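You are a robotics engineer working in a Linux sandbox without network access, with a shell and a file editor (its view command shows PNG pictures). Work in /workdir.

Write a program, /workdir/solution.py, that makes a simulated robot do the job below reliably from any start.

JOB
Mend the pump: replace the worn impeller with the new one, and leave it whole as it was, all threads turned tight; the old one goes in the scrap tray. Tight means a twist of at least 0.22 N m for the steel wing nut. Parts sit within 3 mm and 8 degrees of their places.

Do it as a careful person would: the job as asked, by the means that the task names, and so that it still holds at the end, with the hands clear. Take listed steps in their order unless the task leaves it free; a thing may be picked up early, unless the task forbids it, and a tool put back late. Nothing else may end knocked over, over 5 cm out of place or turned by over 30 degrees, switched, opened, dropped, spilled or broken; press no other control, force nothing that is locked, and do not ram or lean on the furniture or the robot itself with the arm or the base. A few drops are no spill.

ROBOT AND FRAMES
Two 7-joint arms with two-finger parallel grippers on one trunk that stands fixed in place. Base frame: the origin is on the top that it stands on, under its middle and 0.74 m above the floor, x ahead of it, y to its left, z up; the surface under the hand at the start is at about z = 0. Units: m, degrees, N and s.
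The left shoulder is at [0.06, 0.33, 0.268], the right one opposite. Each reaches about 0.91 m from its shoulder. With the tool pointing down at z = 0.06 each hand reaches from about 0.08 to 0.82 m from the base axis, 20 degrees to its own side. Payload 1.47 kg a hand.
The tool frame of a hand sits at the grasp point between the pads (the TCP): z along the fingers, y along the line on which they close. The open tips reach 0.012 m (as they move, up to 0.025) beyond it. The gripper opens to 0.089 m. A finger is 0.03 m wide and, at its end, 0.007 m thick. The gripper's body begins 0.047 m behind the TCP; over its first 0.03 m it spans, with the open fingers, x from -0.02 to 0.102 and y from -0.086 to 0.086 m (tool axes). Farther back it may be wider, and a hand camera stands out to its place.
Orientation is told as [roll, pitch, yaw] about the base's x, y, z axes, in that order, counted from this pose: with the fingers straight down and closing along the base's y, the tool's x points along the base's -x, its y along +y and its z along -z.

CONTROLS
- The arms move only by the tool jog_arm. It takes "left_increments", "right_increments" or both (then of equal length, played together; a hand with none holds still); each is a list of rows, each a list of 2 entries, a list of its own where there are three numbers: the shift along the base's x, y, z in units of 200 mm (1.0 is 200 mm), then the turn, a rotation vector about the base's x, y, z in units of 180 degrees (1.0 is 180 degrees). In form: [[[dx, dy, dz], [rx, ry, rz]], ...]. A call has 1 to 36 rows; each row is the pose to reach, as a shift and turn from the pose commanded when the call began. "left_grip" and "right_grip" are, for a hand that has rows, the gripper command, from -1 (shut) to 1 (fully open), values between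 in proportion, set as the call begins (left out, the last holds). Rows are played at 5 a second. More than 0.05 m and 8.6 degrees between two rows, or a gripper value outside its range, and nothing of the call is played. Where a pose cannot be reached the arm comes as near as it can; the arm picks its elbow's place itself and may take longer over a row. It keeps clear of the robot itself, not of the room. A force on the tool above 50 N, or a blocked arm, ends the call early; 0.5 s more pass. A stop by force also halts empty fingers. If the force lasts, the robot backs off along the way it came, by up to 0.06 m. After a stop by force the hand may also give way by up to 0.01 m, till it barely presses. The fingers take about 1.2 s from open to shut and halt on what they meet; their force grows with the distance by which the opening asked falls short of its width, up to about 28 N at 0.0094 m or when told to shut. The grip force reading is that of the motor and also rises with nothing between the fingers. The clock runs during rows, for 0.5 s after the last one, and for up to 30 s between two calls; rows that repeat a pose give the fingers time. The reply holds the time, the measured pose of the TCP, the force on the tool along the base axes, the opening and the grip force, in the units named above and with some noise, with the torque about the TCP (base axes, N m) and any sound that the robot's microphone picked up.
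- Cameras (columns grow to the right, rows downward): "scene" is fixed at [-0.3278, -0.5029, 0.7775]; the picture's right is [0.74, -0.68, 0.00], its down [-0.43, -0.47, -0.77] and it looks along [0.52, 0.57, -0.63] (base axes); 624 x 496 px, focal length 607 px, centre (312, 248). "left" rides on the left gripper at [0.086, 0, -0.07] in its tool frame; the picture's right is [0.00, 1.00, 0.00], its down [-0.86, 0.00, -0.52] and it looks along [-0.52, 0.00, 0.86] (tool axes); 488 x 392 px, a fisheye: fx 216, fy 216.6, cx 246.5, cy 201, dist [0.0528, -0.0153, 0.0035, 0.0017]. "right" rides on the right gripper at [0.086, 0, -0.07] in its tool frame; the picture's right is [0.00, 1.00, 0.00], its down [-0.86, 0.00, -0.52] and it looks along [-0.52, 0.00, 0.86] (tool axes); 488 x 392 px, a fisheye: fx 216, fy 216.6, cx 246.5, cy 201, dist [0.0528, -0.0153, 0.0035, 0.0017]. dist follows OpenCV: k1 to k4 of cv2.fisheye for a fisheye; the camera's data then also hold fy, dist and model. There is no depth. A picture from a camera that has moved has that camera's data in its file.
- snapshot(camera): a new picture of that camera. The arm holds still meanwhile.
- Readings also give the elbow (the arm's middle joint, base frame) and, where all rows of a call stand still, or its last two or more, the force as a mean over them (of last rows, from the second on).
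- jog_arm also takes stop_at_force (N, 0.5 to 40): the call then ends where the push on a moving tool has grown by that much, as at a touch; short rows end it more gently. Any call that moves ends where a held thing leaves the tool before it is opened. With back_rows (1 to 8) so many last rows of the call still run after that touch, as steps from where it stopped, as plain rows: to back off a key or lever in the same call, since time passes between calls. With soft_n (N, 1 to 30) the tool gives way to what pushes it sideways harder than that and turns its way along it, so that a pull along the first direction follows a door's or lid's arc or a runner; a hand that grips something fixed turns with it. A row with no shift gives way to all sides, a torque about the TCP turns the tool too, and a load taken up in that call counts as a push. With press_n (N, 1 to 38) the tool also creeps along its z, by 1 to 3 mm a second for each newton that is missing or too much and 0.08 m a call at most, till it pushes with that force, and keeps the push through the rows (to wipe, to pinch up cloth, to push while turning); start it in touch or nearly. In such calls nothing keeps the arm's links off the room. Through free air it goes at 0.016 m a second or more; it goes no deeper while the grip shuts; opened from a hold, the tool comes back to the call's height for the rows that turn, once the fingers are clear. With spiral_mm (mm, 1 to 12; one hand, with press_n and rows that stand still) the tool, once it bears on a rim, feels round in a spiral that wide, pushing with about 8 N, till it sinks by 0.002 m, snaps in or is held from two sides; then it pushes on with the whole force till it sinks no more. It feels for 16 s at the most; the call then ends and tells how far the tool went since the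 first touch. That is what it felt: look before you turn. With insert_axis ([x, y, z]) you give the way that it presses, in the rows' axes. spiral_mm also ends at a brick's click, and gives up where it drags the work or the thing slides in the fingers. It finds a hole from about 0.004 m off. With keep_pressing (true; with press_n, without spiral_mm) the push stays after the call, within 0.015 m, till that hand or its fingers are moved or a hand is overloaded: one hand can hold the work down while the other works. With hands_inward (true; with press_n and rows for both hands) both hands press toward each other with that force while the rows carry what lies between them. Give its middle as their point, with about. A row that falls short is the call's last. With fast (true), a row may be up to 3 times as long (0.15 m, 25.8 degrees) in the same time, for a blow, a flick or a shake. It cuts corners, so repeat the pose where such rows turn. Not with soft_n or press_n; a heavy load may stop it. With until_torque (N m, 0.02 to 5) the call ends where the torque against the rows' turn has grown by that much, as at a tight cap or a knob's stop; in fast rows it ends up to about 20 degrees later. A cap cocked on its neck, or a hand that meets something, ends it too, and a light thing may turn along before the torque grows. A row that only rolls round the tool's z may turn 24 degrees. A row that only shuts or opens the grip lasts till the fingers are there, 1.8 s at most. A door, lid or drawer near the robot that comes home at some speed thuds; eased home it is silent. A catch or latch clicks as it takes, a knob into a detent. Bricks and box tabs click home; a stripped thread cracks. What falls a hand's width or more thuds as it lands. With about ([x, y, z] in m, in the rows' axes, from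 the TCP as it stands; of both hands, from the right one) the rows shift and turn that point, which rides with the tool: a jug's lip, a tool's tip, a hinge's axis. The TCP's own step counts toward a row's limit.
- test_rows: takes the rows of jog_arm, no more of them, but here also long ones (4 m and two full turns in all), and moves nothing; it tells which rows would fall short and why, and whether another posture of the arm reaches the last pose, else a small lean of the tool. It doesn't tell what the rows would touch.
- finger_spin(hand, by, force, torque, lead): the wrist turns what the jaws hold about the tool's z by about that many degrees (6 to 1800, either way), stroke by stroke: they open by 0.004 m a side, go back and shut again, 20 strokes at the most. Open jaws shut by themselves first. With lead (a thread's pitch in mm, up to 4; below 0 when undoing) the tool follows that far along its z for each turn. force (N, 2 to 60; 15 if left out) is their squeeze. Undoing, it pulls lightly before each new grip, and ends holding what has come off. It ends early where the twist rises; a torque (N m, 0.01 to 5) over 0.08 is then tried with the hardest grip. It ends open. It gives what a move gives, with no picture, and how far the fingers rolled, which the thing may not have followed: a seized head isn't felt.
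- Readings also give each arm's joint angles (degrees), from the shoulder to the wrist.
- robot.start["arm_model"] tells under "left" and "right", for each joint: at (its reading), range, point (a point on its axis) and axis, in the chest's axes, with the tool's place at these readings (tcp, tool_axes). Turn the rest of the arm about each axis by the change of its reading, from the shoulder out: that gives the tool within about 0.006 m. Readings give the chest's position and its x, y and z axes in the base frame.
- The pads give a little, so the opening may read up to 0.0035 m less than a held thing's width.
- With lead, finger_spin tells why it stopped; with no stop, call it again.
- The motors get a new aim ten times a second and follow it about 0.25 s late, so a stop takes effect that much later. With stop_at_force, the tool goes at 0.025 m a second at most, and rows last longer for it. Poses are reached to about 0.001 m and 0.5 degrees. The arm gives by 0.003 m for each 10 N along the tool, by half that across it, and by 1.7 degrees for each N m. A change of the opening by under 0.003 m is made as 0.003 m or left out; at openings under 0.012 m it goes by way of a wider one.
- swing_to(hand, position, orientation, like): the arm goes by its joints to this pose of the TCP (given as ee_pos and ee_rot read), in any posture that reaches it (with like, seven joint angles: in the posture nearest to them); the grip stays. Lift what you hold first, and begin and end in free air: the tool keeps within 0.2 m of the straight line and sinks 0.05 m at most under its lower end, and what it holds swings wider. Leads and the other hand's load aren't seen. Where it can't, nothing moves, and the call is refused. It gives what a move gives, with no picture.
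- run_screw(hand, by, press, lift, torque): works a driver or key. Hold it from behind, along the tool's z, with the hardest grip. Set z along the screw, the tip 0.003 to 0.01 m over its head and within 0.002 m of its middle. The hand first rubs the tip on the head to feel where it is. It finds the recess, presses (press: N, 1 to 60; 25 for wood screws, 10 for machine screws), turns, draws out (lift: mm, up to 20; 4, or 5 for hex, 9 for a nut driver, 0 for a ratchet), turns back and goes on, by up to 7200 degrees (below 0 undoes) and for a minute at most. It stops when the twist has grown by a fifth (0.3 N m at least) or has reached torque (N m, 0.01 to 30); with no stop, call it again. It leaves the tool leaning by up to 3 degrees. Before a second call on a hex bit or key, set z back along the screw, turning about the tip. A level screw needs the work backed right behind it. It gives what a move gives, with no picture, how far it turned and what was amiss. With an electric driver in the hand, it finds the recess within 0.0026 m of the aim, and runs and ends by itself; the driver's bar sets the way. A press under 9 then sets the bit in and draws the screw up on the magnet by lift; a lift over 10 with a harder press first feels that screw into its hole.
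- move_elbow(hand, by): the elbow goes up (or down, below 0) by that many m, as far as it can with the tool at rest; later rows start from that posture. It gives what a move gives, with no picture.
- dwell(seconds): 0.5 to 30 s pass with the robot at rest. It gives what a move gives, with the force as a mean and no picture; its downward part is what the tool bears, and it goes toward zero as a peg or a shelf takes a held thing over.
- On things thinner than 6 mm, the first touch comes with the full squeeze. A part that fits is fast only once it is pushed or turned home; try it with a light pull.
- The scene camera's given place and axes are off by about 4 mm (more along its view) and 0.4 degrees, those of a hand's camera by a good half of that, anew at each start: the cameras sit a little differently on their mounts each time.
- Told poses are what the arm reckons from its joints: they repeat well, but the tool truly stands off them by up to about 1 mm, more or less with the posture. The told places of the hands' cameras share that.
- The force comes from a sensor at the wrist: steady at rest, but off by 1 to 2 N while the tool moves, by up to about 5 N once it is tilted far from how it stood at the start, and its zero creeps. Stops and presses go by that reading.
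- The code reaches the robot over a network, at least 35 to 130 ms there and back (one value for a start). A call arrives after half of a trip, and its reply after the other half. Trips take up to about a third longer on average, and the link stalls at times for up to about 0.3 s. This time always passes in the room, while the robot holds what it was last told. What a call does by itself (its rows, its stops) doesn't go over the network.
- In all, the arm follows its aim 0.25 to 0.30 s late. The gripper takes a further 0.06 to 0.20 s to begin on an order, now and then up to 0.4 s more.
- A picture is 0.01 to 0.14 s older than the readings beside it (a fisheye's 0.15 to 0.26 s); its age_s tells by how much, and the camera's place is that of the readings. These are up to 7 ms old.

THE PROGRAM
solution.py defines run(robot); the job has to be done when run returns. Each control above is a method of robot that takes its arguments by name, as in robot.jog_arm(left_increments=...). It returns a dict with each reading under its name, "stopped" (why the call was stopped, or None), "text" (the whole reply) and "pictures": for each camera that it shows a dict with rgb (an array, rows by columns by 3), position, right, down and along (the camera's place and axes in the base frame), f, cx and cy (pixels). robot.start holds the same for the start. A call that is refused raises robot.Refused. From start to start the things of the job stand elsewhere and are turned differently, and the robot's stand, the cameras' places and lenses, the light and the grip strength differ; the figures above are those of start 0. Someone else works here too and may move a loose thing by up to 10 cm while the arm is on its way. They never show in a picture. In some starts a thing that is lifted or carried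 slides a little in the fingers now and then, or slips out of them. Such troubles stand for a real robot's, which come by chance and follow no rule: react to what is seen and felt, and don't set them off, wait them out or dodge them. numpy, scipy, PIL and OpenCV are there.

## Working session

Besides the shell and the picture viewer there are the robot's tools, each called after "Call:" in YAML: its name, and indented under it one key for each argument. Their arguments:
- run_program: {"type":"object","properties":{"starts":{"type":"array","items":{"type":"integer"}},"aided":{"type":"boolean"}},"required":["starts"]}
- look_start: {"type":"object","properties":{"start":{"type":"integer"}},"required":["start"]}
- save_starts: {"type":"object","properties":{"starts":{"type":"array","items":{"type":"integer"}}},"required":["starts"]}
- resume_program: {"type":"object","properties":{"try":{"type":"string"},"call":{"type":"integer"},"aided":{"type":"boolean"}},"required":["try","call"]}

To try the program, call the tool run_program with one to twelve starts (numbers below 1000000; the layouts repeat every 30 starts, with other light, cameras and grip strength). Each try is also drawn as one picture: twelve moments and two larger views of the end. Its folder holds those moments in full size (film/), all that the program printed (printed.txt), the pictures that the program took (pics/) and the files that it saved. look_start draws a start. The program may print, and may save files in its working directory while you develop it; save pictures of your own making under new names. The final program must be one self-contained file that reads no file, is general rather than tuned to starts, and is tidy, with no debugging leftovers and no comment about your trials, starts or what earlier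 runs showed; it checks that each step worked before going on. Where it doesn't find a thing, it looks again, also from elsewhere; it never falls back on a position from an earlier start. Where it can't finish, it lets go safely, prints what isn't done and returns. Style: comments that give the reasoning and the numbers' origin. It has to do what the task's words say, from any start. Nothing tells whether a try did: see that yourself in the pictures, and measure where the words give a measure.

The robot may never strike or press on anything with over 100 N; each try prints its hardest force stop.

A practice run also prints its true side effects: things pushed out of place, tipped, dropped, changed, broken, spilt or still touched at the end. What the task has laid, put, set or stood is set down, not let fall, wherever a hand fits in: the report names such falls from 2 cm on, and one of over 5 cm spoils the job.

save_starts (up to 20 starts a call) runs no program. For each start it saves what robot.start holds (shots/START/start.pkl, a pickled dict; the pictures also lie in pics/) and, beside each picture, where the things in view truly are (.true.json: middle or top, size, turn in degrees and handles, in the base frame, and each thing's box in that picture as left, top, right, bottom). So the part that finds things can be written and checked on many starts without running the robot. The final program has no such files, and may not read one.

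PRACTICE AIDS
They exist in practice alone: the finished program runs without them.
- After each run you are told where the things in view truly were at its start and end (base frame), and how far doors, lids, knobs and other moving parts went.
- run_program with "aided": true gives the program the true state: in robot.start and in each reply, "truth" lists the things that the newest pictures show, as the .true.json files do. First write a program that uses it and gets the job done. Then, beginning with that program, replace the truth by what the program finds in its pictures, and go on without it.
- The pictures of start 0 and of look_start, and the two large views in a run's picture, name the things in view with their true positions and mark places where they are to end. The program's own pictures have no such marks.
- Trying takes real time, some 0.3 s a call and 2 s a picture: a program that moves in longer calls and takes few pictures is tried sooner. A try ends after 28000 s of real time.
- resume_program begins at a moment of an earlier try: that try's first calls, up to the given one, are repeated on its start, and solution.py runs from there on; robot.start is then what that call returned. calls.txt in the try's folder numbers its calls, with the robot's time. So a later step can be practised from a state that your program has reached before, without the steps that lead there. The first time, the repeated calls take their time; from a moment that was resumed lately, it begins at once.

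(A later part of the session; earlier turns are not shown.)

View /workdir/pics/a.png

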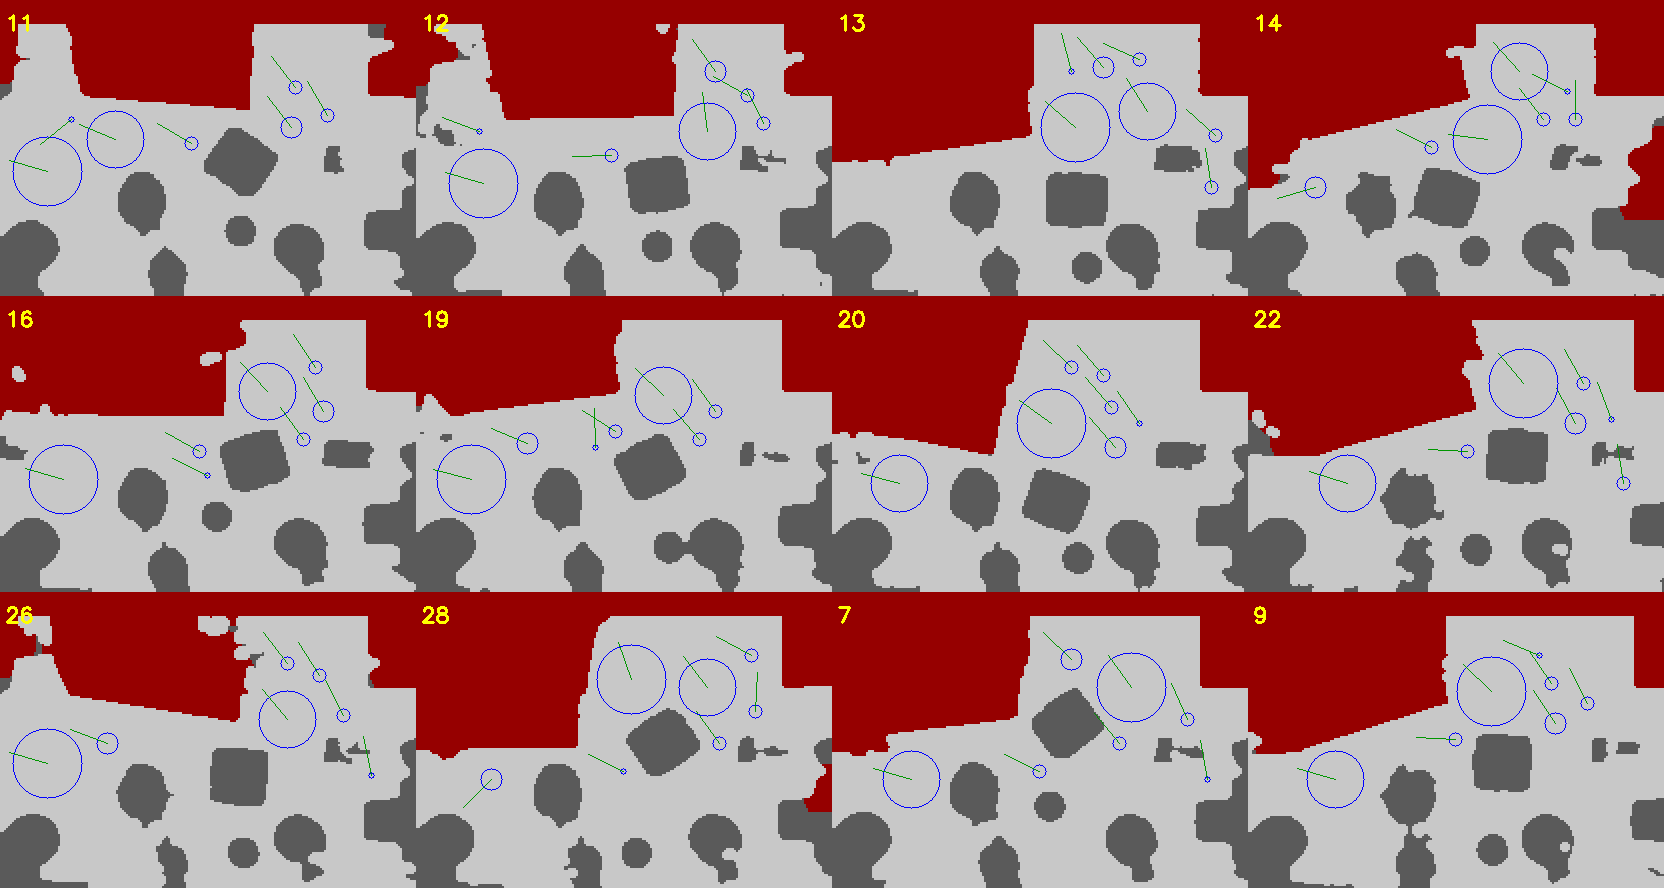

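```bash
cd /workdir; ls; wc -l src/*.py; cat src/a_head.py src/b_shape.py
```

```text
dev
mont.py
old
pics
runs
shots
solution.py
src
start0
summ.py
   80 src/a_head.py
  113 src/b_shape.py
  198 src/c_view.py
  139 src/d_arm.py
  557 src/e_job.py
    2 src/f_run.py
 1089 total
"""Mend the pump: take it apart, scrap the worn impeller and build it up again round the new one.

The order is that of the pump's leaflet. From the top down there are three wing nuts, the strainer,
the wear ring, the housing (its gasket comes along under it), the snap cap and the impeller. The
right hand does all the work. It finds each part with its own camera just before it takes it, and
looks at it again once it has let go.

Lengths are in m, angles in degrees and forces in N; places are in the base frame. The parts' sizes
and colours are measured from close-up pictures of them.
"""
from contextlib import suppress
from dataclasses import dataclass
from functools import partial
from itertools import chain
from typing import Callable

import cv2
import numpy as np
from scipy import ndimage
from scipy.optimize import least_squares
from scipy.spatial.transform import Rotation

UP = np.array([0.0, 0.0, 1.0])
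STILL = (np.zeros(3), np.zeros(3))

# The robot, from its description.
SHOULDER = np.array([0.06, -0.33])
CAMERA_OFFSET = 0.086
FULL_OPENING = 0.089
FINGER_TIP = 0.025  # how far half-shut fingers reach beyond the TCP
MOST_TWIST = 150  # of the last wrist joint, whose range is 175 either way

# The pump and the room.
STUD_CIRCLE = 0.062
STUD_TOP = 0.175
STRAINER_TOP = 0.167
PITCH = 0.001
THREAD_TURNS = 6  # from a nut's seat to the end of its stud's thread
TRAY_FLOOR = 0.004
OVER_PUMP = 0.205  # 0.018 over the wings of the nuts
OVER_ALL = 0.285  # 0.02 over the standing leaflets, the tallest things on the table
WALL = 0.62  # x; the wall behind the table is too near the wood's colour to be told by it

TIGHT = 0.4  # N m: the 0.22 asked for, with room for the wrist sensor's error and for settling
TRIES = 5  # for each step

# Hand places and yaws from which the camera sees all of the table that the right arm can work on,
# and each bit of it from two sides.
LOOKOUTS = [(np.array([0.42, -0.33, 0.33]), -180), (np.array([0.45, -0.30, 0.33]), -100),
            (np.array([0.20, -0.12, 0.33]), -125), (np.array([0.25, 0.20, 0.33]), -110)]


class Trouble(Exception):
    """A step did not work, and may be tried again."""


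def unit(degrees):
    angle = np.radians(degrees)
    return np.stack([np.cos(angle), np.sin(angle)], -1)


def wrap(degrees, period=360):
    return (degrees + period / 2) % period - period / 2


def length(vectors):
    return np.linalg.norm(vectors, axis=-1)


def point(xy, z):
    """Points from places on the table's plan and their heights."""
    xy = np.asarray(xy, float)
    return np.concatenate([xy, np.broadcast_to(z, xy.shape[:-1])[..., None]], -1)


def square(centre, span, step):
    offsets = np.arange(-span, span, step)
    return centre + np.stack(np.meshgrid(offsets, offsets, indexing='ij'), -1)


# ---------------------------------------------------------------------------------------- shapes
# A shape is a table of edge points: in each row a place (3 numbers) and the edge's direction (3).
# Its origin is the middle of the part's foot. A pose is (x, y, height of the foot, yaw).

def circle(z, radius, centre=(0.0, 0.0)):
    """A level circle. Small ones get more than their share of rows, or they would not count."""
    angles = np.linspace(0, 360, int(10 + 1200 * radius), endpoint=False)
    return np.c_[point(centre + radius * unit(angles), z), point(unit(angles + 90), 0)]


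def strip(corners, half_width, spacing=0.0025):
    """The two long edges of a strip that runs through these corners."""
    rows = []
    for start, end in zip(np.array(corners)[:-1], np.array(corners)[1:]):
        along = (end - start) / length(end - start)
        aside = np.cross(UP, along) / length(along[:2])
        for place in np.linspace(start, end, 2 * round(length(end - start) / spacing) + 1)[1::2]:
            rows += [np.r_[place + side * half_width * aside, along] for side in (-1, 1)]
    return np.array(rows)


def pipe(bearing, start, end, z, radius):
    """The sides of a level pipe that points away from the axis, and the top half of its mouth."""
    cos, sin = unit(np.arange(0, 181, 15)).T
    mouth = np.c_[end + 0 * cos, radius * cos, z + radius * sin, 0 * cos, -sin, cos]
    return placed(np.r_[strip([(start, 0, z), (end, 0, z)], radius), mouth], (0, 0, 0, bearing))[0]


def stud(centre, sight):
    """The outline of a 6 mm stud's upper part, for an eye that looks along sight."""
    aside = 0.003 * np.array([-sight[1], sight[0]]) / length(sight)
    sides = [np.r_[centre + side * aside, z, UP]
             for side in (-1, 1) for z in np.arange(0.14, STUD_TOP - 0.001, 0.002)]
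    return np.r_[sides, circle(STUD_TOP - 0.001, 0.003, centre)]


def placed(edges, poses):
    """The edges at each of the poses."""
    poses = np.atleast_2d(poses)
    turn = np.exp(1j * np.radians(poses[:, 3:]))
    place, along = turn * (edges[:, 0] + 1j * edges[:, 1]), turn * (edges[:, 3] + 1j * edges[:, 4])
    return np.stack(np.broadcast_arrays(
        place.real + poses[:, :1], place.imag + poses[:, 1:2], edges[:, 2] + poses[:, 2:3],
        along.real, along.imag, edges[:, 5]), -1)


def around(count, *edges):
    """So many copies of the edges, evenly round the axis."""
    poses = [(0, 0, 0, 360 * k / count) for k in range(count)]
    return placed(np.vstack(edges), poses).reshape(-1, 6)


def lattice(pose, steps, counts):
    """The poses up to so many steps to either side of this one."""
    axes = [value + step * np.arange(-count, count + 1)
            for value, step, count in zip(pose, steps, counts)]
    return np.stack(np.meshgrid(*axes), -1).reshape(-1, 4)


@dataclass
class Shape:
    radius: float  # of the whole part
    face: tuple  # height and radius of a circle on which its colour shows from above
    rims: np.ndarray  # edges round the axis, which tell the place
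    marks: np.ndarray = None  # edges that tell the yaw
    period: float = 0  # the turn after which it looks the same; 0 if it is round


STUD = (STUD_CIRCLE, 0.0)
OUTLET = pipe(-60, 0.058, 0.086, 0.02, 0.0112)
NUT = Shape(0.018, (0.012, 0.0056), np.r_[circle(0.012, 0.0075), circle(0.012, 0.0037)],
            around(2, strip([(0.008, 0, 0.013), (0.0165, 0, 0.0195)], 0.0018, 0.002)), 180)
STRAINER = Shape(0.073, (0.028, 0.04), np.r_[circle(0.028, 0.073), circle(0.05, 0.015)],
                 around(3, circle(0.028, 0.004, STUD)), 120)
RING = Shape(0.029, (0.014, 0.022), np.r_[circle(0.014, 0.0285), circle(0.014, 0.015)])
HOUSING = Shape(0.088, (0.04, 0.04),
                np.r_[circle(0.055, 0.025), circle(0.055, 0.02), circle(0.039, 0.053)],
                np.r_[around(3, circle(0.011, 0.004, STUD), circle(0.011, 0.009, STUD)), OUTLET], 360)
CAP = Shape(0.009, (0.012, 0.005), circle(0.012, 0.009))
IMPELLER = Shape(0.038, (0.008, 0.025),
                 np.r_[circle(0.026, 0.011), circle(0.026, 0.0042), circle(0.002, 0.038)],
                 around(6, strip([(0.0175, -0.014, 0.0135), (0.0268, -0.0133, 0.0135),
                                  (0.0363, -0.0073, 0.0135)], 0.0013, 0.004)), 60)
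MOTOR = Shape(0.074, (0.106, 0.03), np.r_[circle(0.1, 0.074), circle(0.106, 0.046)])


@dataclass(eq=False)
class Part:
    """A part of the pump: its measures, and where it was last seen, held or put."""
    name: str
    shape: Shape
    colour: Callable
    seat: float  # the height of its foot on the pump
    clear: float = 0.0  # the height of the top of what it slides on
    hold: float = 0.0  # the TCP over its foot: the fingertips stay just off what lies under them
    width: float = 0.0  # of what the fingers close on
    opening: float = FULL_OPENING  # leaves some 8 mm a side
    stud: int = None  # for a nut, which stud it belongs on
    fitted: bool = True  # on the pump, and not loose
    turns: float = 0.0  # for a nut, how far it is undone
    xy: np.ndarray = None
    foot: float = 0.0
    yaw: float = 0.0
    home_yaw: float = None  # how it sat at first, from the first stud's bearing
    spot: np.ndarray = None  # where it is to be laid down, with the hand at this yaw and lean
    hand_yaw: float = None
    lean: float = 0.0

    @property
    def is_nut(self):
        return self.stud is not None
```

```bash
cd /workdir; cat src/c_view.py src/d_arm.py
```

```text
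# ---------------------------------------------------------------------------------------- seeing

CELL = 0.005
GRID = square(np.array([0.3, -0.1]), 0.52, CELL)[32:-28]  # the table from the trunk to the wall
FOUND = 0.8  # an edge score: a part in its right place gives over 1, chance edges under 0.7


class View:
    """One picture of the hand's fisheye camera; mount corrects its told place and axes."""

    def __init__(self, picture, mount):
        self.picture = picture
        self.aim(mount)
        self.rgb = cv2.GaussianBlur(picture['rgb'].astype(np.float32), (0, 0), 0.7)
        # Each pixel's slope as a complex number, squared so that light-to-dark and dark-to-light
        # are alike, and scaled by the slopes nearby so that the lighting drops out. The 12 is about
        # what grain and wood grain give, and keeps them from counting as edges.
        dx, dy = (cv2.Scharr(self.rgb, -1, *order) / 32 for order in ((1, 0), (0, 1)))
        level = cv2.GaussianBlur((dx * dx + dy * dy).sum(2), (0, 0), 2.5) + 12
        self.slopes = ((dx + 1j * dy) ** 2).sum(2) / level
        brown = self.brownness(point(GRID, 0))
        self.wood = np.median(brown[brown > 0.27])

    def aim(self, mount):
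        told = np.array([self.picture[key] for key in ('right', 'down', 'along')], float)
        self.eye = np.array(self.picture['position']) + mount[:3] @ told
        self.axes = Rotation.from_rotvec(mount[3:]).as_matrix() @ told

    def pixels(self, points):
        """Column + 1j * row of each point; the lens ends at 1.1 rad from its axis."""
        lens, seen = self.picture, (points - self.eye) @ self.axes.T
        aside = np.hypot(seen[..., 0], seen[..., 1]) + 1e-12
        angle = np.arctan2(aside, seen[..., 2])
        bent = np.where(angle < 1.1, angle * np.polyval([*lens['dist'][::-1], 1], angle ** 2), 9)
        return (lens['cx'] + lens['f'] * bent / aside * seen[..., 0]
                + 1j * (lens['cy'] + lens['fy'] * bent / aside * seen[..., 1]))

    def step_at(self, place):
        """A search step that cannot jump over an edge there: most of a pixel."""
        return 0.8 * length(place - self.eye) / self.picture['f']

    @staticmethod
    def read(image, pixels):
        return cv2.remap(image, pixels.real.astype(np.float32), pixels.imag.astype(np.float32),
                         cv2.INTER_CUBIC)

    # Colours are told by red = log(R / G) and yellow = log(G / B), which shade does not change.
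    # Wood has about (0.3, 0.4), steel and plastic (0.1, 0.1), brass and the cap (0.3, over 0.8),
    # rust (0.5, 0.6) and the tray (0.9, 0.2). The limits lie midway between these.

    def tints(self, points):
        """Red and yellow at a table of points; NaN where it is too dark or out of sight."""
        rgb = self.read(self.rgb, self.pixels(points))
        level = np.log(np.where(rgb[..., 1:2] > 8, np.maximum(rgb, 0) + 4, np.nan))
        return level[..., 0] - level[..., 1], level[..., 1] - level[..., 2]

    def brownness(self, points):
        """NaN for colours that are no shade of brown or grey."""
        red, yellow = self.tints(points)
        return np.where((red < 0.7) & (yellow < red + 0.3), (red + yellow) / 2, np.nan)

    def paleness(self, points):
        """Reckoned from the wood in the same picture, so that a colour cast drops out."""
        return np.nan_to_num(self.wood - self.brownness(points), nan=1.0)

    def is_grey(self, points):
        return abs(self.paleness(points) - 0.3) < 0.2

    def is_rusty(self, points):
        return self.paleness(points) < -0.06

    def is_yellow(self, points):
        red, yellow = self.tints(points)
        return (yellow > red + 0.35) & (red > -0.1)

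    def is_red(self, points):
        red, yellow = self.tints(points)
        return (red > 0.6) & (yellow < red - 0.3)

    def shows_colour(self, part, feet):
        """Whether most of the part's face has its colour, for a table of places of its foot."""
        z, radius = part.shape.face
        face = point(radius * unit(np.arange(0, 360, 45)), z)
        return np.mean([part.colour(self, feet + offset) for offset in face], 0) > 0.5

    def confirms(self, part, pose, score):
        return score > FOUND and self.shows_colour(part, pose[None, None, :3]).all()

    def match(self, edges, poses):
        """For each pose, how well the picture's edges lie on these and run the same way."""
        scores, poses = [], np.atleast_2d(poses)
        for some in np.array_split(poses, len(poses) // 2000 + 1):
            rows = placed(edges, some)
            pixels = self.pixels(rows[..., :3])
            way = self.pixels(rows[..., :3] + 0.0005 * rows[..., 3:]) - pixels + 1e-9
            seen = self.read(self.slopes.real, pixels) + 1j * self.read(self.slopes.imag, pixels)
            scores.append(-(seen * way.conj() / way).real.mean(1))
        return np.concatenate(scores)

    def best(self, edges, poses):
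        return poses[self.match(edges, poses).argmax()]

    def polish(self, edges, pose, steps):
        for share in (0.5, 0.2, 0.08):
            pose = self.best(edges, lattice(pose, share * steps, 2 * (steps > 0)))
        return pose, self.match(edges, pose)[0]

    def centre(self, shape, guess, span, depth=0.0):
        """The pose within span (and depth in height) of guess where the rims fit, and its score."""
        step = self.step_at(guess[:3])
        steps = step * np.array([1, 1, 2 * bool(depth), 0])
        counts = np.round(np.array([span, span, depth / 2, 0]) / step)
        return self.polish(shape.rims, self.best(shape.rims, lattice(guess, steps, counts)), steps)

    def fit(self, shape, guess, span):
        """The same with the yaw, where the shape has one."""
        pose, score = self.centre(shape, guess, span)
        if not shape.period:
            return pose, score
        step = self.step_at(guess[:3])
        steps = np.array([step, step, 0, np.degrees(step / shape.radius)])
        turns = lattice(pose, steps, (0, 0, 0, int(shape.period / 2 / steps[3]) + 1))
        return self.polish(np.r_[shape.rims, shape.marks], self.best(shape.marks, turns), steps)

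    def sightings(self, part, floor_at):
        """Poses in this view that look like the part, best first; floor_at is NaN where it can't lie."""
        below = self.eye[:2]
        places = square(below, 0.28, self.step_at(point(below, 0)))
        feet = point(places, floor_at(places))
        feet = feet[self.shows_colour(part, np.nan_to_num(feet)) & np.isfinite(feet[..., 2])]
        found = []
        if len(feet):
            poses = np.c_[feet, np.zeros(len(feet))]
            poses = poses[np.argsort(-self.match(part.shape.rims, poses))]
            while len(poses) and len(found) < 6:
                found.append(self.fit(part.shape, poses[0], 0.002))
                poses = poses[length(poses[:, :2] - poses[0, :2]) > part.shape.radius]
        return sorted(found, key=lambda pair: -pair[1])

    def tray(self):
        """The middle of the red tray (0.125 by 0.115) if all of it shows, else None."""
        labels, count = ndimage.label(self.is_red(point(GRID, 0.02)))
        for label in range(1, count + 1):
            cells = GRID[labels == label].astype(np.float32)
            middle, sides, _ = cv2.minAreaRect(cells)
            if 0.103 < min(sides) and max(sides) < 0.14 and len(cells) * CELL ** 2 > 0.006:
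                return np.array(middle)
        return None


def gap(mask):
    """Each cell's distance from the mask."""
    return ndimage.distance_transform_edt(~mask) * CELL


def sample(field, xy):
    cells = (xy.reshape(-1, 2) - GRID[0, 0]) / CELL
    return ndimage.map_coordinates(field, cells.T, order=1, mode='nearest').reshape(xy.shape[:-1])


class Table:
    """A plan of the table: each cell's distance from anything on it, and from tall things."""

    def __init__(self, views, pump, low_things):
        # Things hide other cells in each view, so a cell is bare if two views show wood there, or
        # three nearly so (a sheen makes wood paler). Specks under 0.024 wide are noise.
        pale = np.sort([view.paleness(point(GRID, 0)) for view in views], 0)
        wood = (pale[1] < 0.08) | (pale[2] < 0.18)
        taken = gap(gap(ndimage.median_filter(~wood, 3)) > 0.012) > 0.012
        wall, self.pump = GRID[..., 0] > WALL, pump
        # A cream label passes for wood too, so whatever a red border encloses is filled in.
        red = np.sum([gap(view.is_red(point(GRID, 0.015))) < 0.008 for view in views], 0) >= 3
        self.bare = gap(taken | wall | (gap(gap(red) > 0.035) > 0.035))
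        # Whatever else is over 0.08 wide is taken to be tall. The arm avoids the robot by itself.
        taken &= (GRID[..., 0] > 0.13) & (length(GRID - pump) > 0.11)
        for xy, radius in low_things:
            self.bare = np.minimum(self.bare, length(GRID - xy) - 0.7 * radius)
            taken &= length(GRID - xy) > radius
        self.tall = gap(wall | taken & (gap(gap(~taken) > 0.04) < 0.065))

    def mark(self, xy):
        """Note that something has come to lie here."""
        self.bare = np.minimum(self.bare, length(GRID - xy) - 0.03)

    def hand_room(self, xy, yaw, lean):
        """The least gap from tall things and the pump to the hand: wrist, camera and two sides."""
        ahead, aside, tilt = unit(yaw), unit(yaw + 90), np.sin(np.radians(lean))
        discs = [(xy - 0.15 * tilt * ahead, 0.055), (xy - (CAMERA_OFFSET + 0.16 * tilt) * ahead, 0.025),
                 (xy + 0.055 * aside, 0.03), (xy - 0.055 * aside, 0.03)]
        return np.min([np.minimum(sample(self.tall, centre), length(centre - self.pump) - 0.085) - radius
                       for centre, radius in discs], 0)

    def cruise(self, start, end):
        """The height to keep on this way; the hand is 0.105 wide of its TCP at most."""
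        room = sample(self.tall, np.linspace(start, end, 30)).min()
        return OVER_PUMP if room > 0.115 else OVER_ALL


# ---------------------------------------------------------------------------------------- moving

def attitude(yaw, lean):
    """The hand's turn from straight down; a lean takes the wrist toward the camera's side."""
    return Rotation.from_euler('yz', [-lean, yaw], degrees=True)


def easy_yaw(xy):
    """The yaw at which the last wrist joint is in the middle of its range."""
    dx, dy = xy[:2] - SHOULDER
    return np.degrees(np.arctan2(dy, dx)) - 180


def backed_off(target, yaw, lean, rise):
    """The place so much higher than target, back along the fingers."""
    back = attitude(yaw, lean).apply(UP)
    return target + back * rise / back[2]


def increments(rows):
    """Rows of shift and turn in the units of jog_arm."""
    return [[(shift / 0.2).tolist(), (turn / 180).tolist()] for shift, turn in rows]


class Arm:
    """The right arm. Moves are reckoned from the measured pose, so errors do not add up."""

    def __init__(self, robot):
        self.robot = robot
        self.reply = robot.start
        self.opening = FULL_OPENING
        self.load = None
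        self.snapped = False

    @property
    def pos(self):
        return np.array(self.reply['right_ee_pos'])

    @property
    def yaw(self):
        """Not wrapped: the wrist joint tells which turn the hand is in."""
        rough = easy_yaw(self.pos) - self.reply['right_joint angles'][6]
        return rough + wrap(self.reply['right_ee_rot'][2] - rough)

    @property
    def lean(self):
        """Leans come in steps of 4 degrees, which keeps the reading's noise out."""
        return -4.0 * round(self.reply['right_ee_rot'][1] / 4)

    @property
    def width(self):
        return self.reply['right_grip_width']

    @property
    def push(self):
        return self.reply['right_wrist_force'][2]

    def row_to(self, target, yaw, lean):
        now = Rotation.from_euler('xyz', self.reply['right_ee_rot'], degrees=True)
        return target - self.pos, (attitude(yaw, lean) * now.inv()).as_rotvec(degrees=True)

    def jog(self, rows, **options):
        """Play the rows and see that the load is still held; true if the call was stopped."""
        self.reply = self.robot.jog_arm(right_increments=increments(rows), **options)
        self.snapped |= 'snap' in self.reply['text']
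        part = self.load
        if part and not part.fitted:
            part.xy = self.pos[:2]
        if part and ('left the tool' in self.reply['text'] or self.width < part.width - 0.005):
            self.load = None
            raise Trouble(f'the {part.name} slipped out of the fingers')
        return bool(self.reply['stopped'])

    def reaches(self, way, yaw, lean):
        """The first row goes half the way, so that a turn of over 180 is tried the right way round."""
        half = self.row_to((self.pos + way[0]) / 2, (self.yaw + yaw) / 2, lean)
        rows = increments([half] + [self.row_to(place, yaw, lean) for place in way])
        return 'every row is in reach' in self.robot.test_rows(right_increments=rows)['text']

    def move(self, target, yaw=None, lean=None, **options):
        """Go straight, in rows under the limits of 0.05 m and 8.6 degrees and calls under 180."""
        start = np.r_[self.pos, self.yaw, self.lean]
        end = np.r_[target, start[3] if yaw is None else yaw, self.lean if lean is None else lean]
        steps = int(max(length((end - start)[:3]) / 0.04, length((end - start)[3:]) / 7.5)) + 1
        for leg in np.array_split(np.linspace(start, end, steps + 1)[1:], (steps + 19) // 20):
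            stopped = self.jog([self.row_to(pose[:3], *pose[3:]) for pose in leg], **options)
            if stopped or length(self.pos - leg[-1, :3]) > 0.012:
                raise Trouble(f'the hand did not get to {np.round(leg[-1, :3], 3)}')

    def back_off(self, rise):
        self.move(backed_off(self.pos, self.yaw, self.lean, rise))

    def settle(self, target, yaw=None, within=0.0004):
        """Take out the millimetre that a move leaves; in part steps, as the joints stick a little."""
        for _ in range(3):
            shift, turn = self.row_to(target, self.yaw if yaw is None else yaw, self.lean)
            if length(shift[:2]) < within and abs(shift[2]) < 2 * within and length(turn) < 0.4:
                return
            self.jog([(0.7 * shift, 0.7 * turn)])

    def feel(self, shift, force, step):
        """Move till the push has grown by force; true at a touch."""
        steps = min(int(length(shift) / step) + 1, 36)
        rows = [(shift * (i + 1) / steps, np.zeros(3)) for i in range(steps)]
        return self.jog(rows, stop_at_force=force)

    def feel_to(self, z, force, step):
        return self.feel(UP * (z - self.pos[2]), force, step)

    def nudge(self, rise):
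        """The second row stands still, so the force is read as a mean."""
        self.jog([(UP * rise, np.zeros(3))] * 2)

    def spiral(self):
        self.jog([STILL] * 2, press_n=8, spiral_mm=3, insert_axis=[0, 0, -1])

    def roll(self, degrees, rise=0.0, step=23.0, **options):
        """Turn about the vertical; rows that only roll may be 24 degrees long, others 8.6."""
        steps = min(int(abs(degrees) / (min(step, 8) if self.lean else step)) + 1, 36)
        shares = np.arange(1, steps + 1) / steps
        return self.jog([(UP * rise * share, UP * degrees * share) for share in shares], **options)

    def open(self, opening):
        self.load, self.opening = None, opening
        if abs(self.width - opening) > 0.003:
            self.jog([STILL], right_grip=2 * opening / FULL_OPENING - 1)

    def grip(self, part):
        self.jog([STILL], right_grip=-1)
        if abs(self.width - part.width) > 0.003:
            raise Trouble(f'the fingers shut to {self.width} m, not on the {part.name}')
        self.load, part.lean = part, self.lean

    def picture(self):
        """A picture is up to 0.26 s older than its pose, so the arm rests first."""
        self.reply = self.robot.dwell(seconds=0.5)
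        return self.robot.snapshot(camera='right')['pictures']['right']
```

```bash
cd /workdir; sed -n 1,290p src/e_job.py
```

```text
# ---------------------------------------------------------------------------------------- the job

class Job:
    def __init__(self, robot):
        self.robot, self.arm = robot, Arm(robot)
        self.mount = np.zeros(6)
        self.table = self.tray = self.pump = None
        self.studs = 0.0  # the first stud's bearing from the pump's axis
        grey, yellow = View.is_grey, View.is_yellow
        self.nuts = [Part(f'{nth} wing nut', NUT, grey, STRAINER_TOP, STUD_TOP, 0.0285, 0.0145, 0.042, k)
                     for k, nth in enumerate(('first', 'second', 'third'))]
        self.strainer = Part('strainer', STRAINER, grey, 0.139, 0.151, 0.057, 0.030, 0.05)
        self.ring = Part('wear ring', RING, yellow, 0.148, 0.155, 0.028, 0.0564, 0.072)
        self.housing = Part('housing', HOUSING, grey, 0.100, STUD_TOP, 0.065, 0.0496, 0.066)
        self.cap = Part('impeller cap', CAP, yellow, 0.139, 0.147, 0.0275, 0.0178, 0.032)
        self.worn = Part('worn impeller', IMPELLER, View.is_rusty, 0.112, 0.147, 0.04, 0.0212, 0.036)
        self.new = Part('new impeller', IMPELLER, grey, 0.112, 0.147, 0.04, 0.0212, 0.036, fitted=False)
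        self.motor = Part('motor', MOTOR, grey, 0.0)
        self.covers = [self.strainer, self.ring, self.housing, self.cap]
        self.stack = self.covers + [self.worn, self.new, self.motor]

    # -- what is where

    def top(self):
        return next(part for part in self.stack if part.fitted)

    def home(self, part):
        """The place of the part's foot on the pump."""
        xy = self.pump + STUD_CIRCLE * unit(self.studs + 120 * part.stud) if part.is_nut else self.pump
        return point(xy, part.seat + PITCH * part.turns)

    def neighbours(self, part):
        """The other parts that lie about."""
        return [other for other in self.nuts + self.stack if other is not part and not other.fitted]

    def floor(self, part, xy):
        """The height at which the part would lie loose at these places; NaN where it cannot."""
        z = np.where(length(xy - self.tray) < 0.055, TRAY_FLOOR, 0.0)
        z = np.where(sample(self.table.tall, xy) > 0, z, np.nan)
        on_pump = STRAINER_TOP if part.is_nut and self.strainer.fitted else np.nan
        z = np.where(length(xy - self.pump) < STRAINER.radius, on_pump, z)
        for other in self.neighbours(part) + [nut for nut in self.nuts if nut.fitted]:
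            z = np.where(length(xy - other.xy) < 0.7 * other.shape.radius, np.nan, z)
        return z

    # -- getting about

    def travel(self, target, yaw, lean):
        """Up, over and down; the last stretch slowly where the hand has little room."""
        arm, options = self.arm, {}
        top = arm.load.hold if arm.load else FINGER_TIP
        top += self.table.cruise(arm.pos[:2], target[:2]) if self.table else OVER_ALL
        if length(arm.pos[:2] - target[:2]) > 0.02 or abs(yaw - arm.yaw) > 20:
            if arm.pos[2] < top - 0.003:
                arm.back_off(top - arm.pos[2])
            if target[2] < top - 0.003:
                arm.move(backed_off(target, yaw, lean, top - target[2]), yaw, lean)
        if target[2] < min(arm.pos[2], OVER_PUMP) and self.table.hand_room(target[:2], yaw, lean) < 0:
            options['stop_at_force'] = 6
        arm.move(target, yaw, lean, **options)

    def look(self, target, yaw, lean=0.0):
        self.travel(target, yaw, lean)
        return View(self.arm.picture(), self.mount)

    def look_round(self, near=None):
        """New views for as long as they are asked for: first from over a place, then from afar."""
        poses = [(place, yaw + turn) for turn in (0, 40) for place, yaw in LOOKOUTS]
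        if near is not None:
            near = np.array([min(near[0], WALL - 0.11), near[1]])
            z = self.table.cruise(near, near) + 0.04
            poses = [(point(near, z), easy_yaw(near) + turn) for turn in (0, 70, -70)] + poses
        for place, yaw in poses:
            if self.arm.reaches([point(place[:2], 0.33), place], yaw, 0.0):
                yield self.look(place, yaw)

    def hand_pose(self, part, pose):
        """A yaw and lean that give the hand room to hold the part in this pose; None if out of reach."""
        xy, turn_home = pose[:2], self.turn_home(part, pose[3])
        wanted = (easy_yaw(xy) if part.hand_yaw is None else part.hand_yaw) - turn_home / 2
        if part.is_nut:
            # The wings have to lie between the pads, which bring them into line from 35 degrees off.
            wanted += wrap(pose[3] - wanted, 180)
            yaws = [wanted + turn + half for turn in (0, -15, 15, -35, 35) for half in (0, -180, 180)]
        else:
            yaws = [wanted + turn for turn in (0, -20, 20, -40, 40, -60, 60, -90, 90)
                    if abs(wanted + turn + turn_home - easy_yaw(self.pump)) < MOST_TWIST]
        options = [(yaw, lean) for lean in (0, 12, 20) for yaw in yaws
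                   if lean >= part.lean and abs(yaw - easy_yaw(xy)) < MOST_TWIST]

        def want_of_room(option):
            fingers = xy + np.outer([-1, 1], (part.opening / 2 + 0.004) * unit(option[0] + 90))
            gaps = [length(fingers - other.xy).min() - other.shape.radius - 0.012
                    for other in self.neighbours(part)]
            # A leaning finger dips at one corner; only the impellers' high hubs leave room for that.
            dip = 0 if part.shape is IMPELLER else option[1] / 400
            return dip - min(0, self.table.hand_room(xy, *option), *gaps)

        for yaw, lean in sorted(options, key=want_of_room):
            target = pose[:3] + UP * part.hold
            way = [backed_off(target, yaw, lean, rise) for rise in (OVER_PUMP, 0.1, 0)]
            if self.arm.reaches(way, yaw, lean):
                return yaw, lean
        return None

    # -- finding things

    def calibrate(self, xy):
        """Find how the camera really sits from five views of the strainer; None if it isn't there.

        As the hand turns about its own axis, a camera that is off sees the strainer wander, and the
        two heights tell a shift of the camera from a tilt.
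        """
        views, seen = [], []
        for z, turn in ((0.33, 90), (0.27, 90), (0.27, 0), (0.27, -90), (0.33, -90)):
            view = self.look(point(xy, z), easy_yaw(xy) + turn)
            pose, score = view.centre(STRAINER, np.r_[xy, self.strainer.seat, 0], 0.018, depth=0.014)
            if not view.confirms(self.strainer, pose, score):
                return None
            views.append(view)
            seen.append(view.axes @ (pose[:3] - view.eye))

        def misfit(unknown):
            """In units of the likely error: the mount's as described, 0.3 mm across the line of sight."""
            errors = [unknown[2:5] / 0.0025, unknown[5:] / 0.004]
            for view, place in zip(views, seen):
                view.aim(unknown[2:])
                error = view.axes @ (point(unknown[:2], self.strainer.seat) - view.eye) - place
                errors.append((error - 0.7 * place * (error @ place) / (place @ place)) / 0.0003)
            return np.concatenate(errors)

        solved = least_squares(misfit, np.r_[xy, self.mount], x_scale=0.001).x
        self.pump, self.mount = solved[:2], solved[2:]
        return views

    def survey(self):
        """Find the pump, the tray and the new impeller, and make a plan of the table."""
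        views = [self.look(*lookout) for lookout in LOOKOUTS]

        def find(name, seen_in):
            for view in chain(views[::-1], self.look_round()):
                view.aim(self.mount)
                found = seen_in(view)
                if found is not None:
                    return found
            raise Trouble(f'the {name} is not to be seen')

        def best_place(part, height, least, view):
            found = view.sightings(part, lambda xy: height)
            return found[0][0][:2] if found and found[0][1] > least else None

        def pump_in(view):
            # The camera's mount isn't known yet, which about halves the score.
            xy = best_place(self.strainer, self.strainer.seat, FOUND / 2, view)
            return None if xy is None else self.calibrate(xy)

        close = find('pump', pump_in)
        for view in views + close:
            view.aim(self.mount)
        self.find_studs(close[2], self.pump)
        for part in self.nuts + self.stack:
            part.xy = self.home(part)[:2]
        self.tray = find('scrap tray', View.tray)
        # The leaflets show impellers too, so more than the usual score is asked for.
        self.new.xy = find(self.new.name, partial(best_place, self.new, 0.0, 1.25 * FOUND))
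        self.table = Table(views + close[::2], self.pump, [(self.tray, 0.1), (self.new.xy, 0.055)])

    def find_studs(self, view, xy):
        """Set the pump's place and bearing by its studs, or their nuts, and its top part at xy."""
        edges = []
        for nut in self.nuts:
            centre = STUD_CIRCLE * unit(self.studs + 120 * nut.stud)
            edges.append(placed(NUT.rims, (*centre, self.home(nut)[2], 0))[0] if nut.fitted
                         else stud(centre, xy + centre - view.eye[:2]))
        edges, step = np.vstack(edges), view.step_at(point(xy, STUD_TOP))
        turns = lattice((*xy, 0, 0), (0, 0, 0, 0.25), (0, 0, 0, 240))
        pose, _ = view.polish(edges, view.best(edges, turns), np.array([step, step, 0, 0.7]))
        self.pump, self.studs = (xy + pose[:2]) / 2, self.studs + pose[3]

    def sits_on_pump(self, part, yaw=None, lean=0.0):
        """Look for the part in its place on the pump, from up to three sides, and note how it sits."""
        easy = easy_yaw(self.home(part))
        sides = ((easy if yaw is None else yaw, lean, 0.008), (easy + 60, 0, 0.02), (easy - 60, 0, 0.11))
        home = self.home(part)
        self.arm.open(part.opening)
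        for yaw, lean, span in sides:
            view = self.look(point(home[:2], 0.26), yaw, lean)
            # The studs hide the holes that tell the yaw of the strainer and the housing.
            fit = view.centre if part in (self.strainer, self.housing) else view.fit
            pose, score = fit(part.shape, np.r_[home, 0], 0.006 if part.is_nut else span)
            if view.confirms(part, pose, score):
                part.xy, part.foot, part.yaw = pose[:2], pose[2], pose[3]
                if not part.is_nut:
                    self.find_studs(view, part.xy)
                if part is self.strainer:
                    part.yaw = self.studs
                elif part is self.housing:
                    thirds = lattice((*pose[:3], self.studs), (0, 0, 0, 120), (0, 0, 0, 1))
                    part.yaw = view.best(OUTLET, thirds)[3]
                if part.home_yaw is None:
                    part.home_yaw = part.yaw - self.studs
                return True
        return False

    def find_on_pump(self, part, yaw=None, lean=0.0):
        if not self.sits_on_pump(part, yaw, lean):
            raise Trouble(f'the {part.name} is not to be seen on the pump')

    def places_to_try(self, part):
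        """Where a loose part was last, and then whatever looks like it, there and farther off."""
        last = np.r_[part.xy, self.floor(part, part.xy), part.yaw]
        if np.isfinite(last[2]):
            yield last
        for view in self.look_round(part.xy):
            for pose, score in view.sightings(part, partial(self.floor, part)):
                # Print on a box or the robot's screws can pass for a small part from afar.
                cluttered = pose[2] == 0 and sample(self.table.bare, pose[:2]) <= 0
                if score > FOUND * (1.5 if cluttered and part.shape.radius < 0.02 else 1):
                    yield pose

    def find_loose(self, part):
        """Find a part that lies about, and end just over it with the hand turned to take it."""
        self.arm.open(part.opening)
        for guess in self.places_to_try(part):
            for _ in range(3):
                hand = self.hand_pose(part, guess)
                if not hand:
                    break
                # From this height the whole part shows between the fingers.
                rise = 0.05 + part.shape.radius
                view = self.look(backed_off(guess[:3] + UP * part.hold, *hand, rise), *hand)
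                found, score = view.fit(part.shape, guess, 0.02)
                if not view.confirms(part, found, score):
                    break
                turned = part.shape.period and abs(wrap(found[3] - guess[3], part.shape.period)) > 25
                if length(found[:2] - guess[:2]) < 0.01 and not turned:
                    part.xy, part.foot, part.yaw = found[:2], found[2], found[3]
                    return
                guess = found
        raise Trouble(f'the {part.name} is not to be found')

    def turn_home(self, part, yaw):
        """The least turn that brings a part from this yaw to how it sat on the pump."""
        if part.is_nut or part is self.worn or not part.shape.period:
            return 0.0
        home_yaw = (self.worn if part is self.new else part).home_yaw
        return wrap(self.studs + home_yaw - yaw, part.shape.period)

    def find_tray(self):
        above = self.look(point(self.tray, 0.28), self.worn.hand_yaw, self.worn.lean)
        for view in chain([above], self.look_round(self.tray)):
            found = view.tray()
            if found is not None:
                self.tray = found
                return
        raise Trouble('the scrap tray is not to be seen')

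    def plan_spots(self, parts):
        """Choose where each of these parts is to lie, the largest first, and the hand's yaw for it."""
        def room_for(part):
            return max(part.shape.radius, part.opening / 2 + 0.02)

        taken = [(other.xy, other) for other in self.neighbours(None) if other not in parts]
        # Here the arm reaches straight down with ease, 0.24 to 0.66 from its shoulder.
        cells = GRID[::2, ::2].reshape(-1, 2)
        cells = cells[(cells[:, 0] > 0.21) & (abs(length(cells - SHOULDER) - 0.45) < 0.21)]
        middle = np.array([(easy_yaw(cell) + easy_yaw(self.pump)) / 2 for cell in cells])
        for part in sorted(parts, key=lambda part: -part.shape.radius):
            spare = sample(self.table.bare, cells) - room_for(part)
            for xy, other in taken:
                apart = max(room_for(part) + other.shape.radius, room_for(other) + part.shape.radius)
                spare = np.minimum(spare, length(cells - xy) - apart)
            options = []
            for turn in (0, -30, 30, -60, 60):
                margin = np.minimum(spare, self.table.hand_room(cells, middle + turn, 0))
                # A margin of 0.008 comes first, then one of 0.02, then a short way. At 0.26 from
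                # the pump the hand can still take a part that someone moves 0.1 toward it.
                cost = (abs(length(cells - self.pump) - 0.26) + 0.0003 * abs(turn)
                        - 8 * np.minimum(margin, 0.02) - 100 * np.minimum(margin - 0.008, 0))
                best = cost.argmin()
                options.append((cost[best], margin[best], cells[best], middle[best] + turn))
            _, margin, part.spot, part.hand_yaw = min(options, key=lambda option: option[0])
            if margin < -0.005:
                raise Trouble(f'there is no room to lay the {part.name} down')
            taken.append((part.spot, part))

    # -- handling parts

    def grasp(self, part, yaw):
        arm, target = self.arm, point(part.xy, part.foot + part.hold)
```

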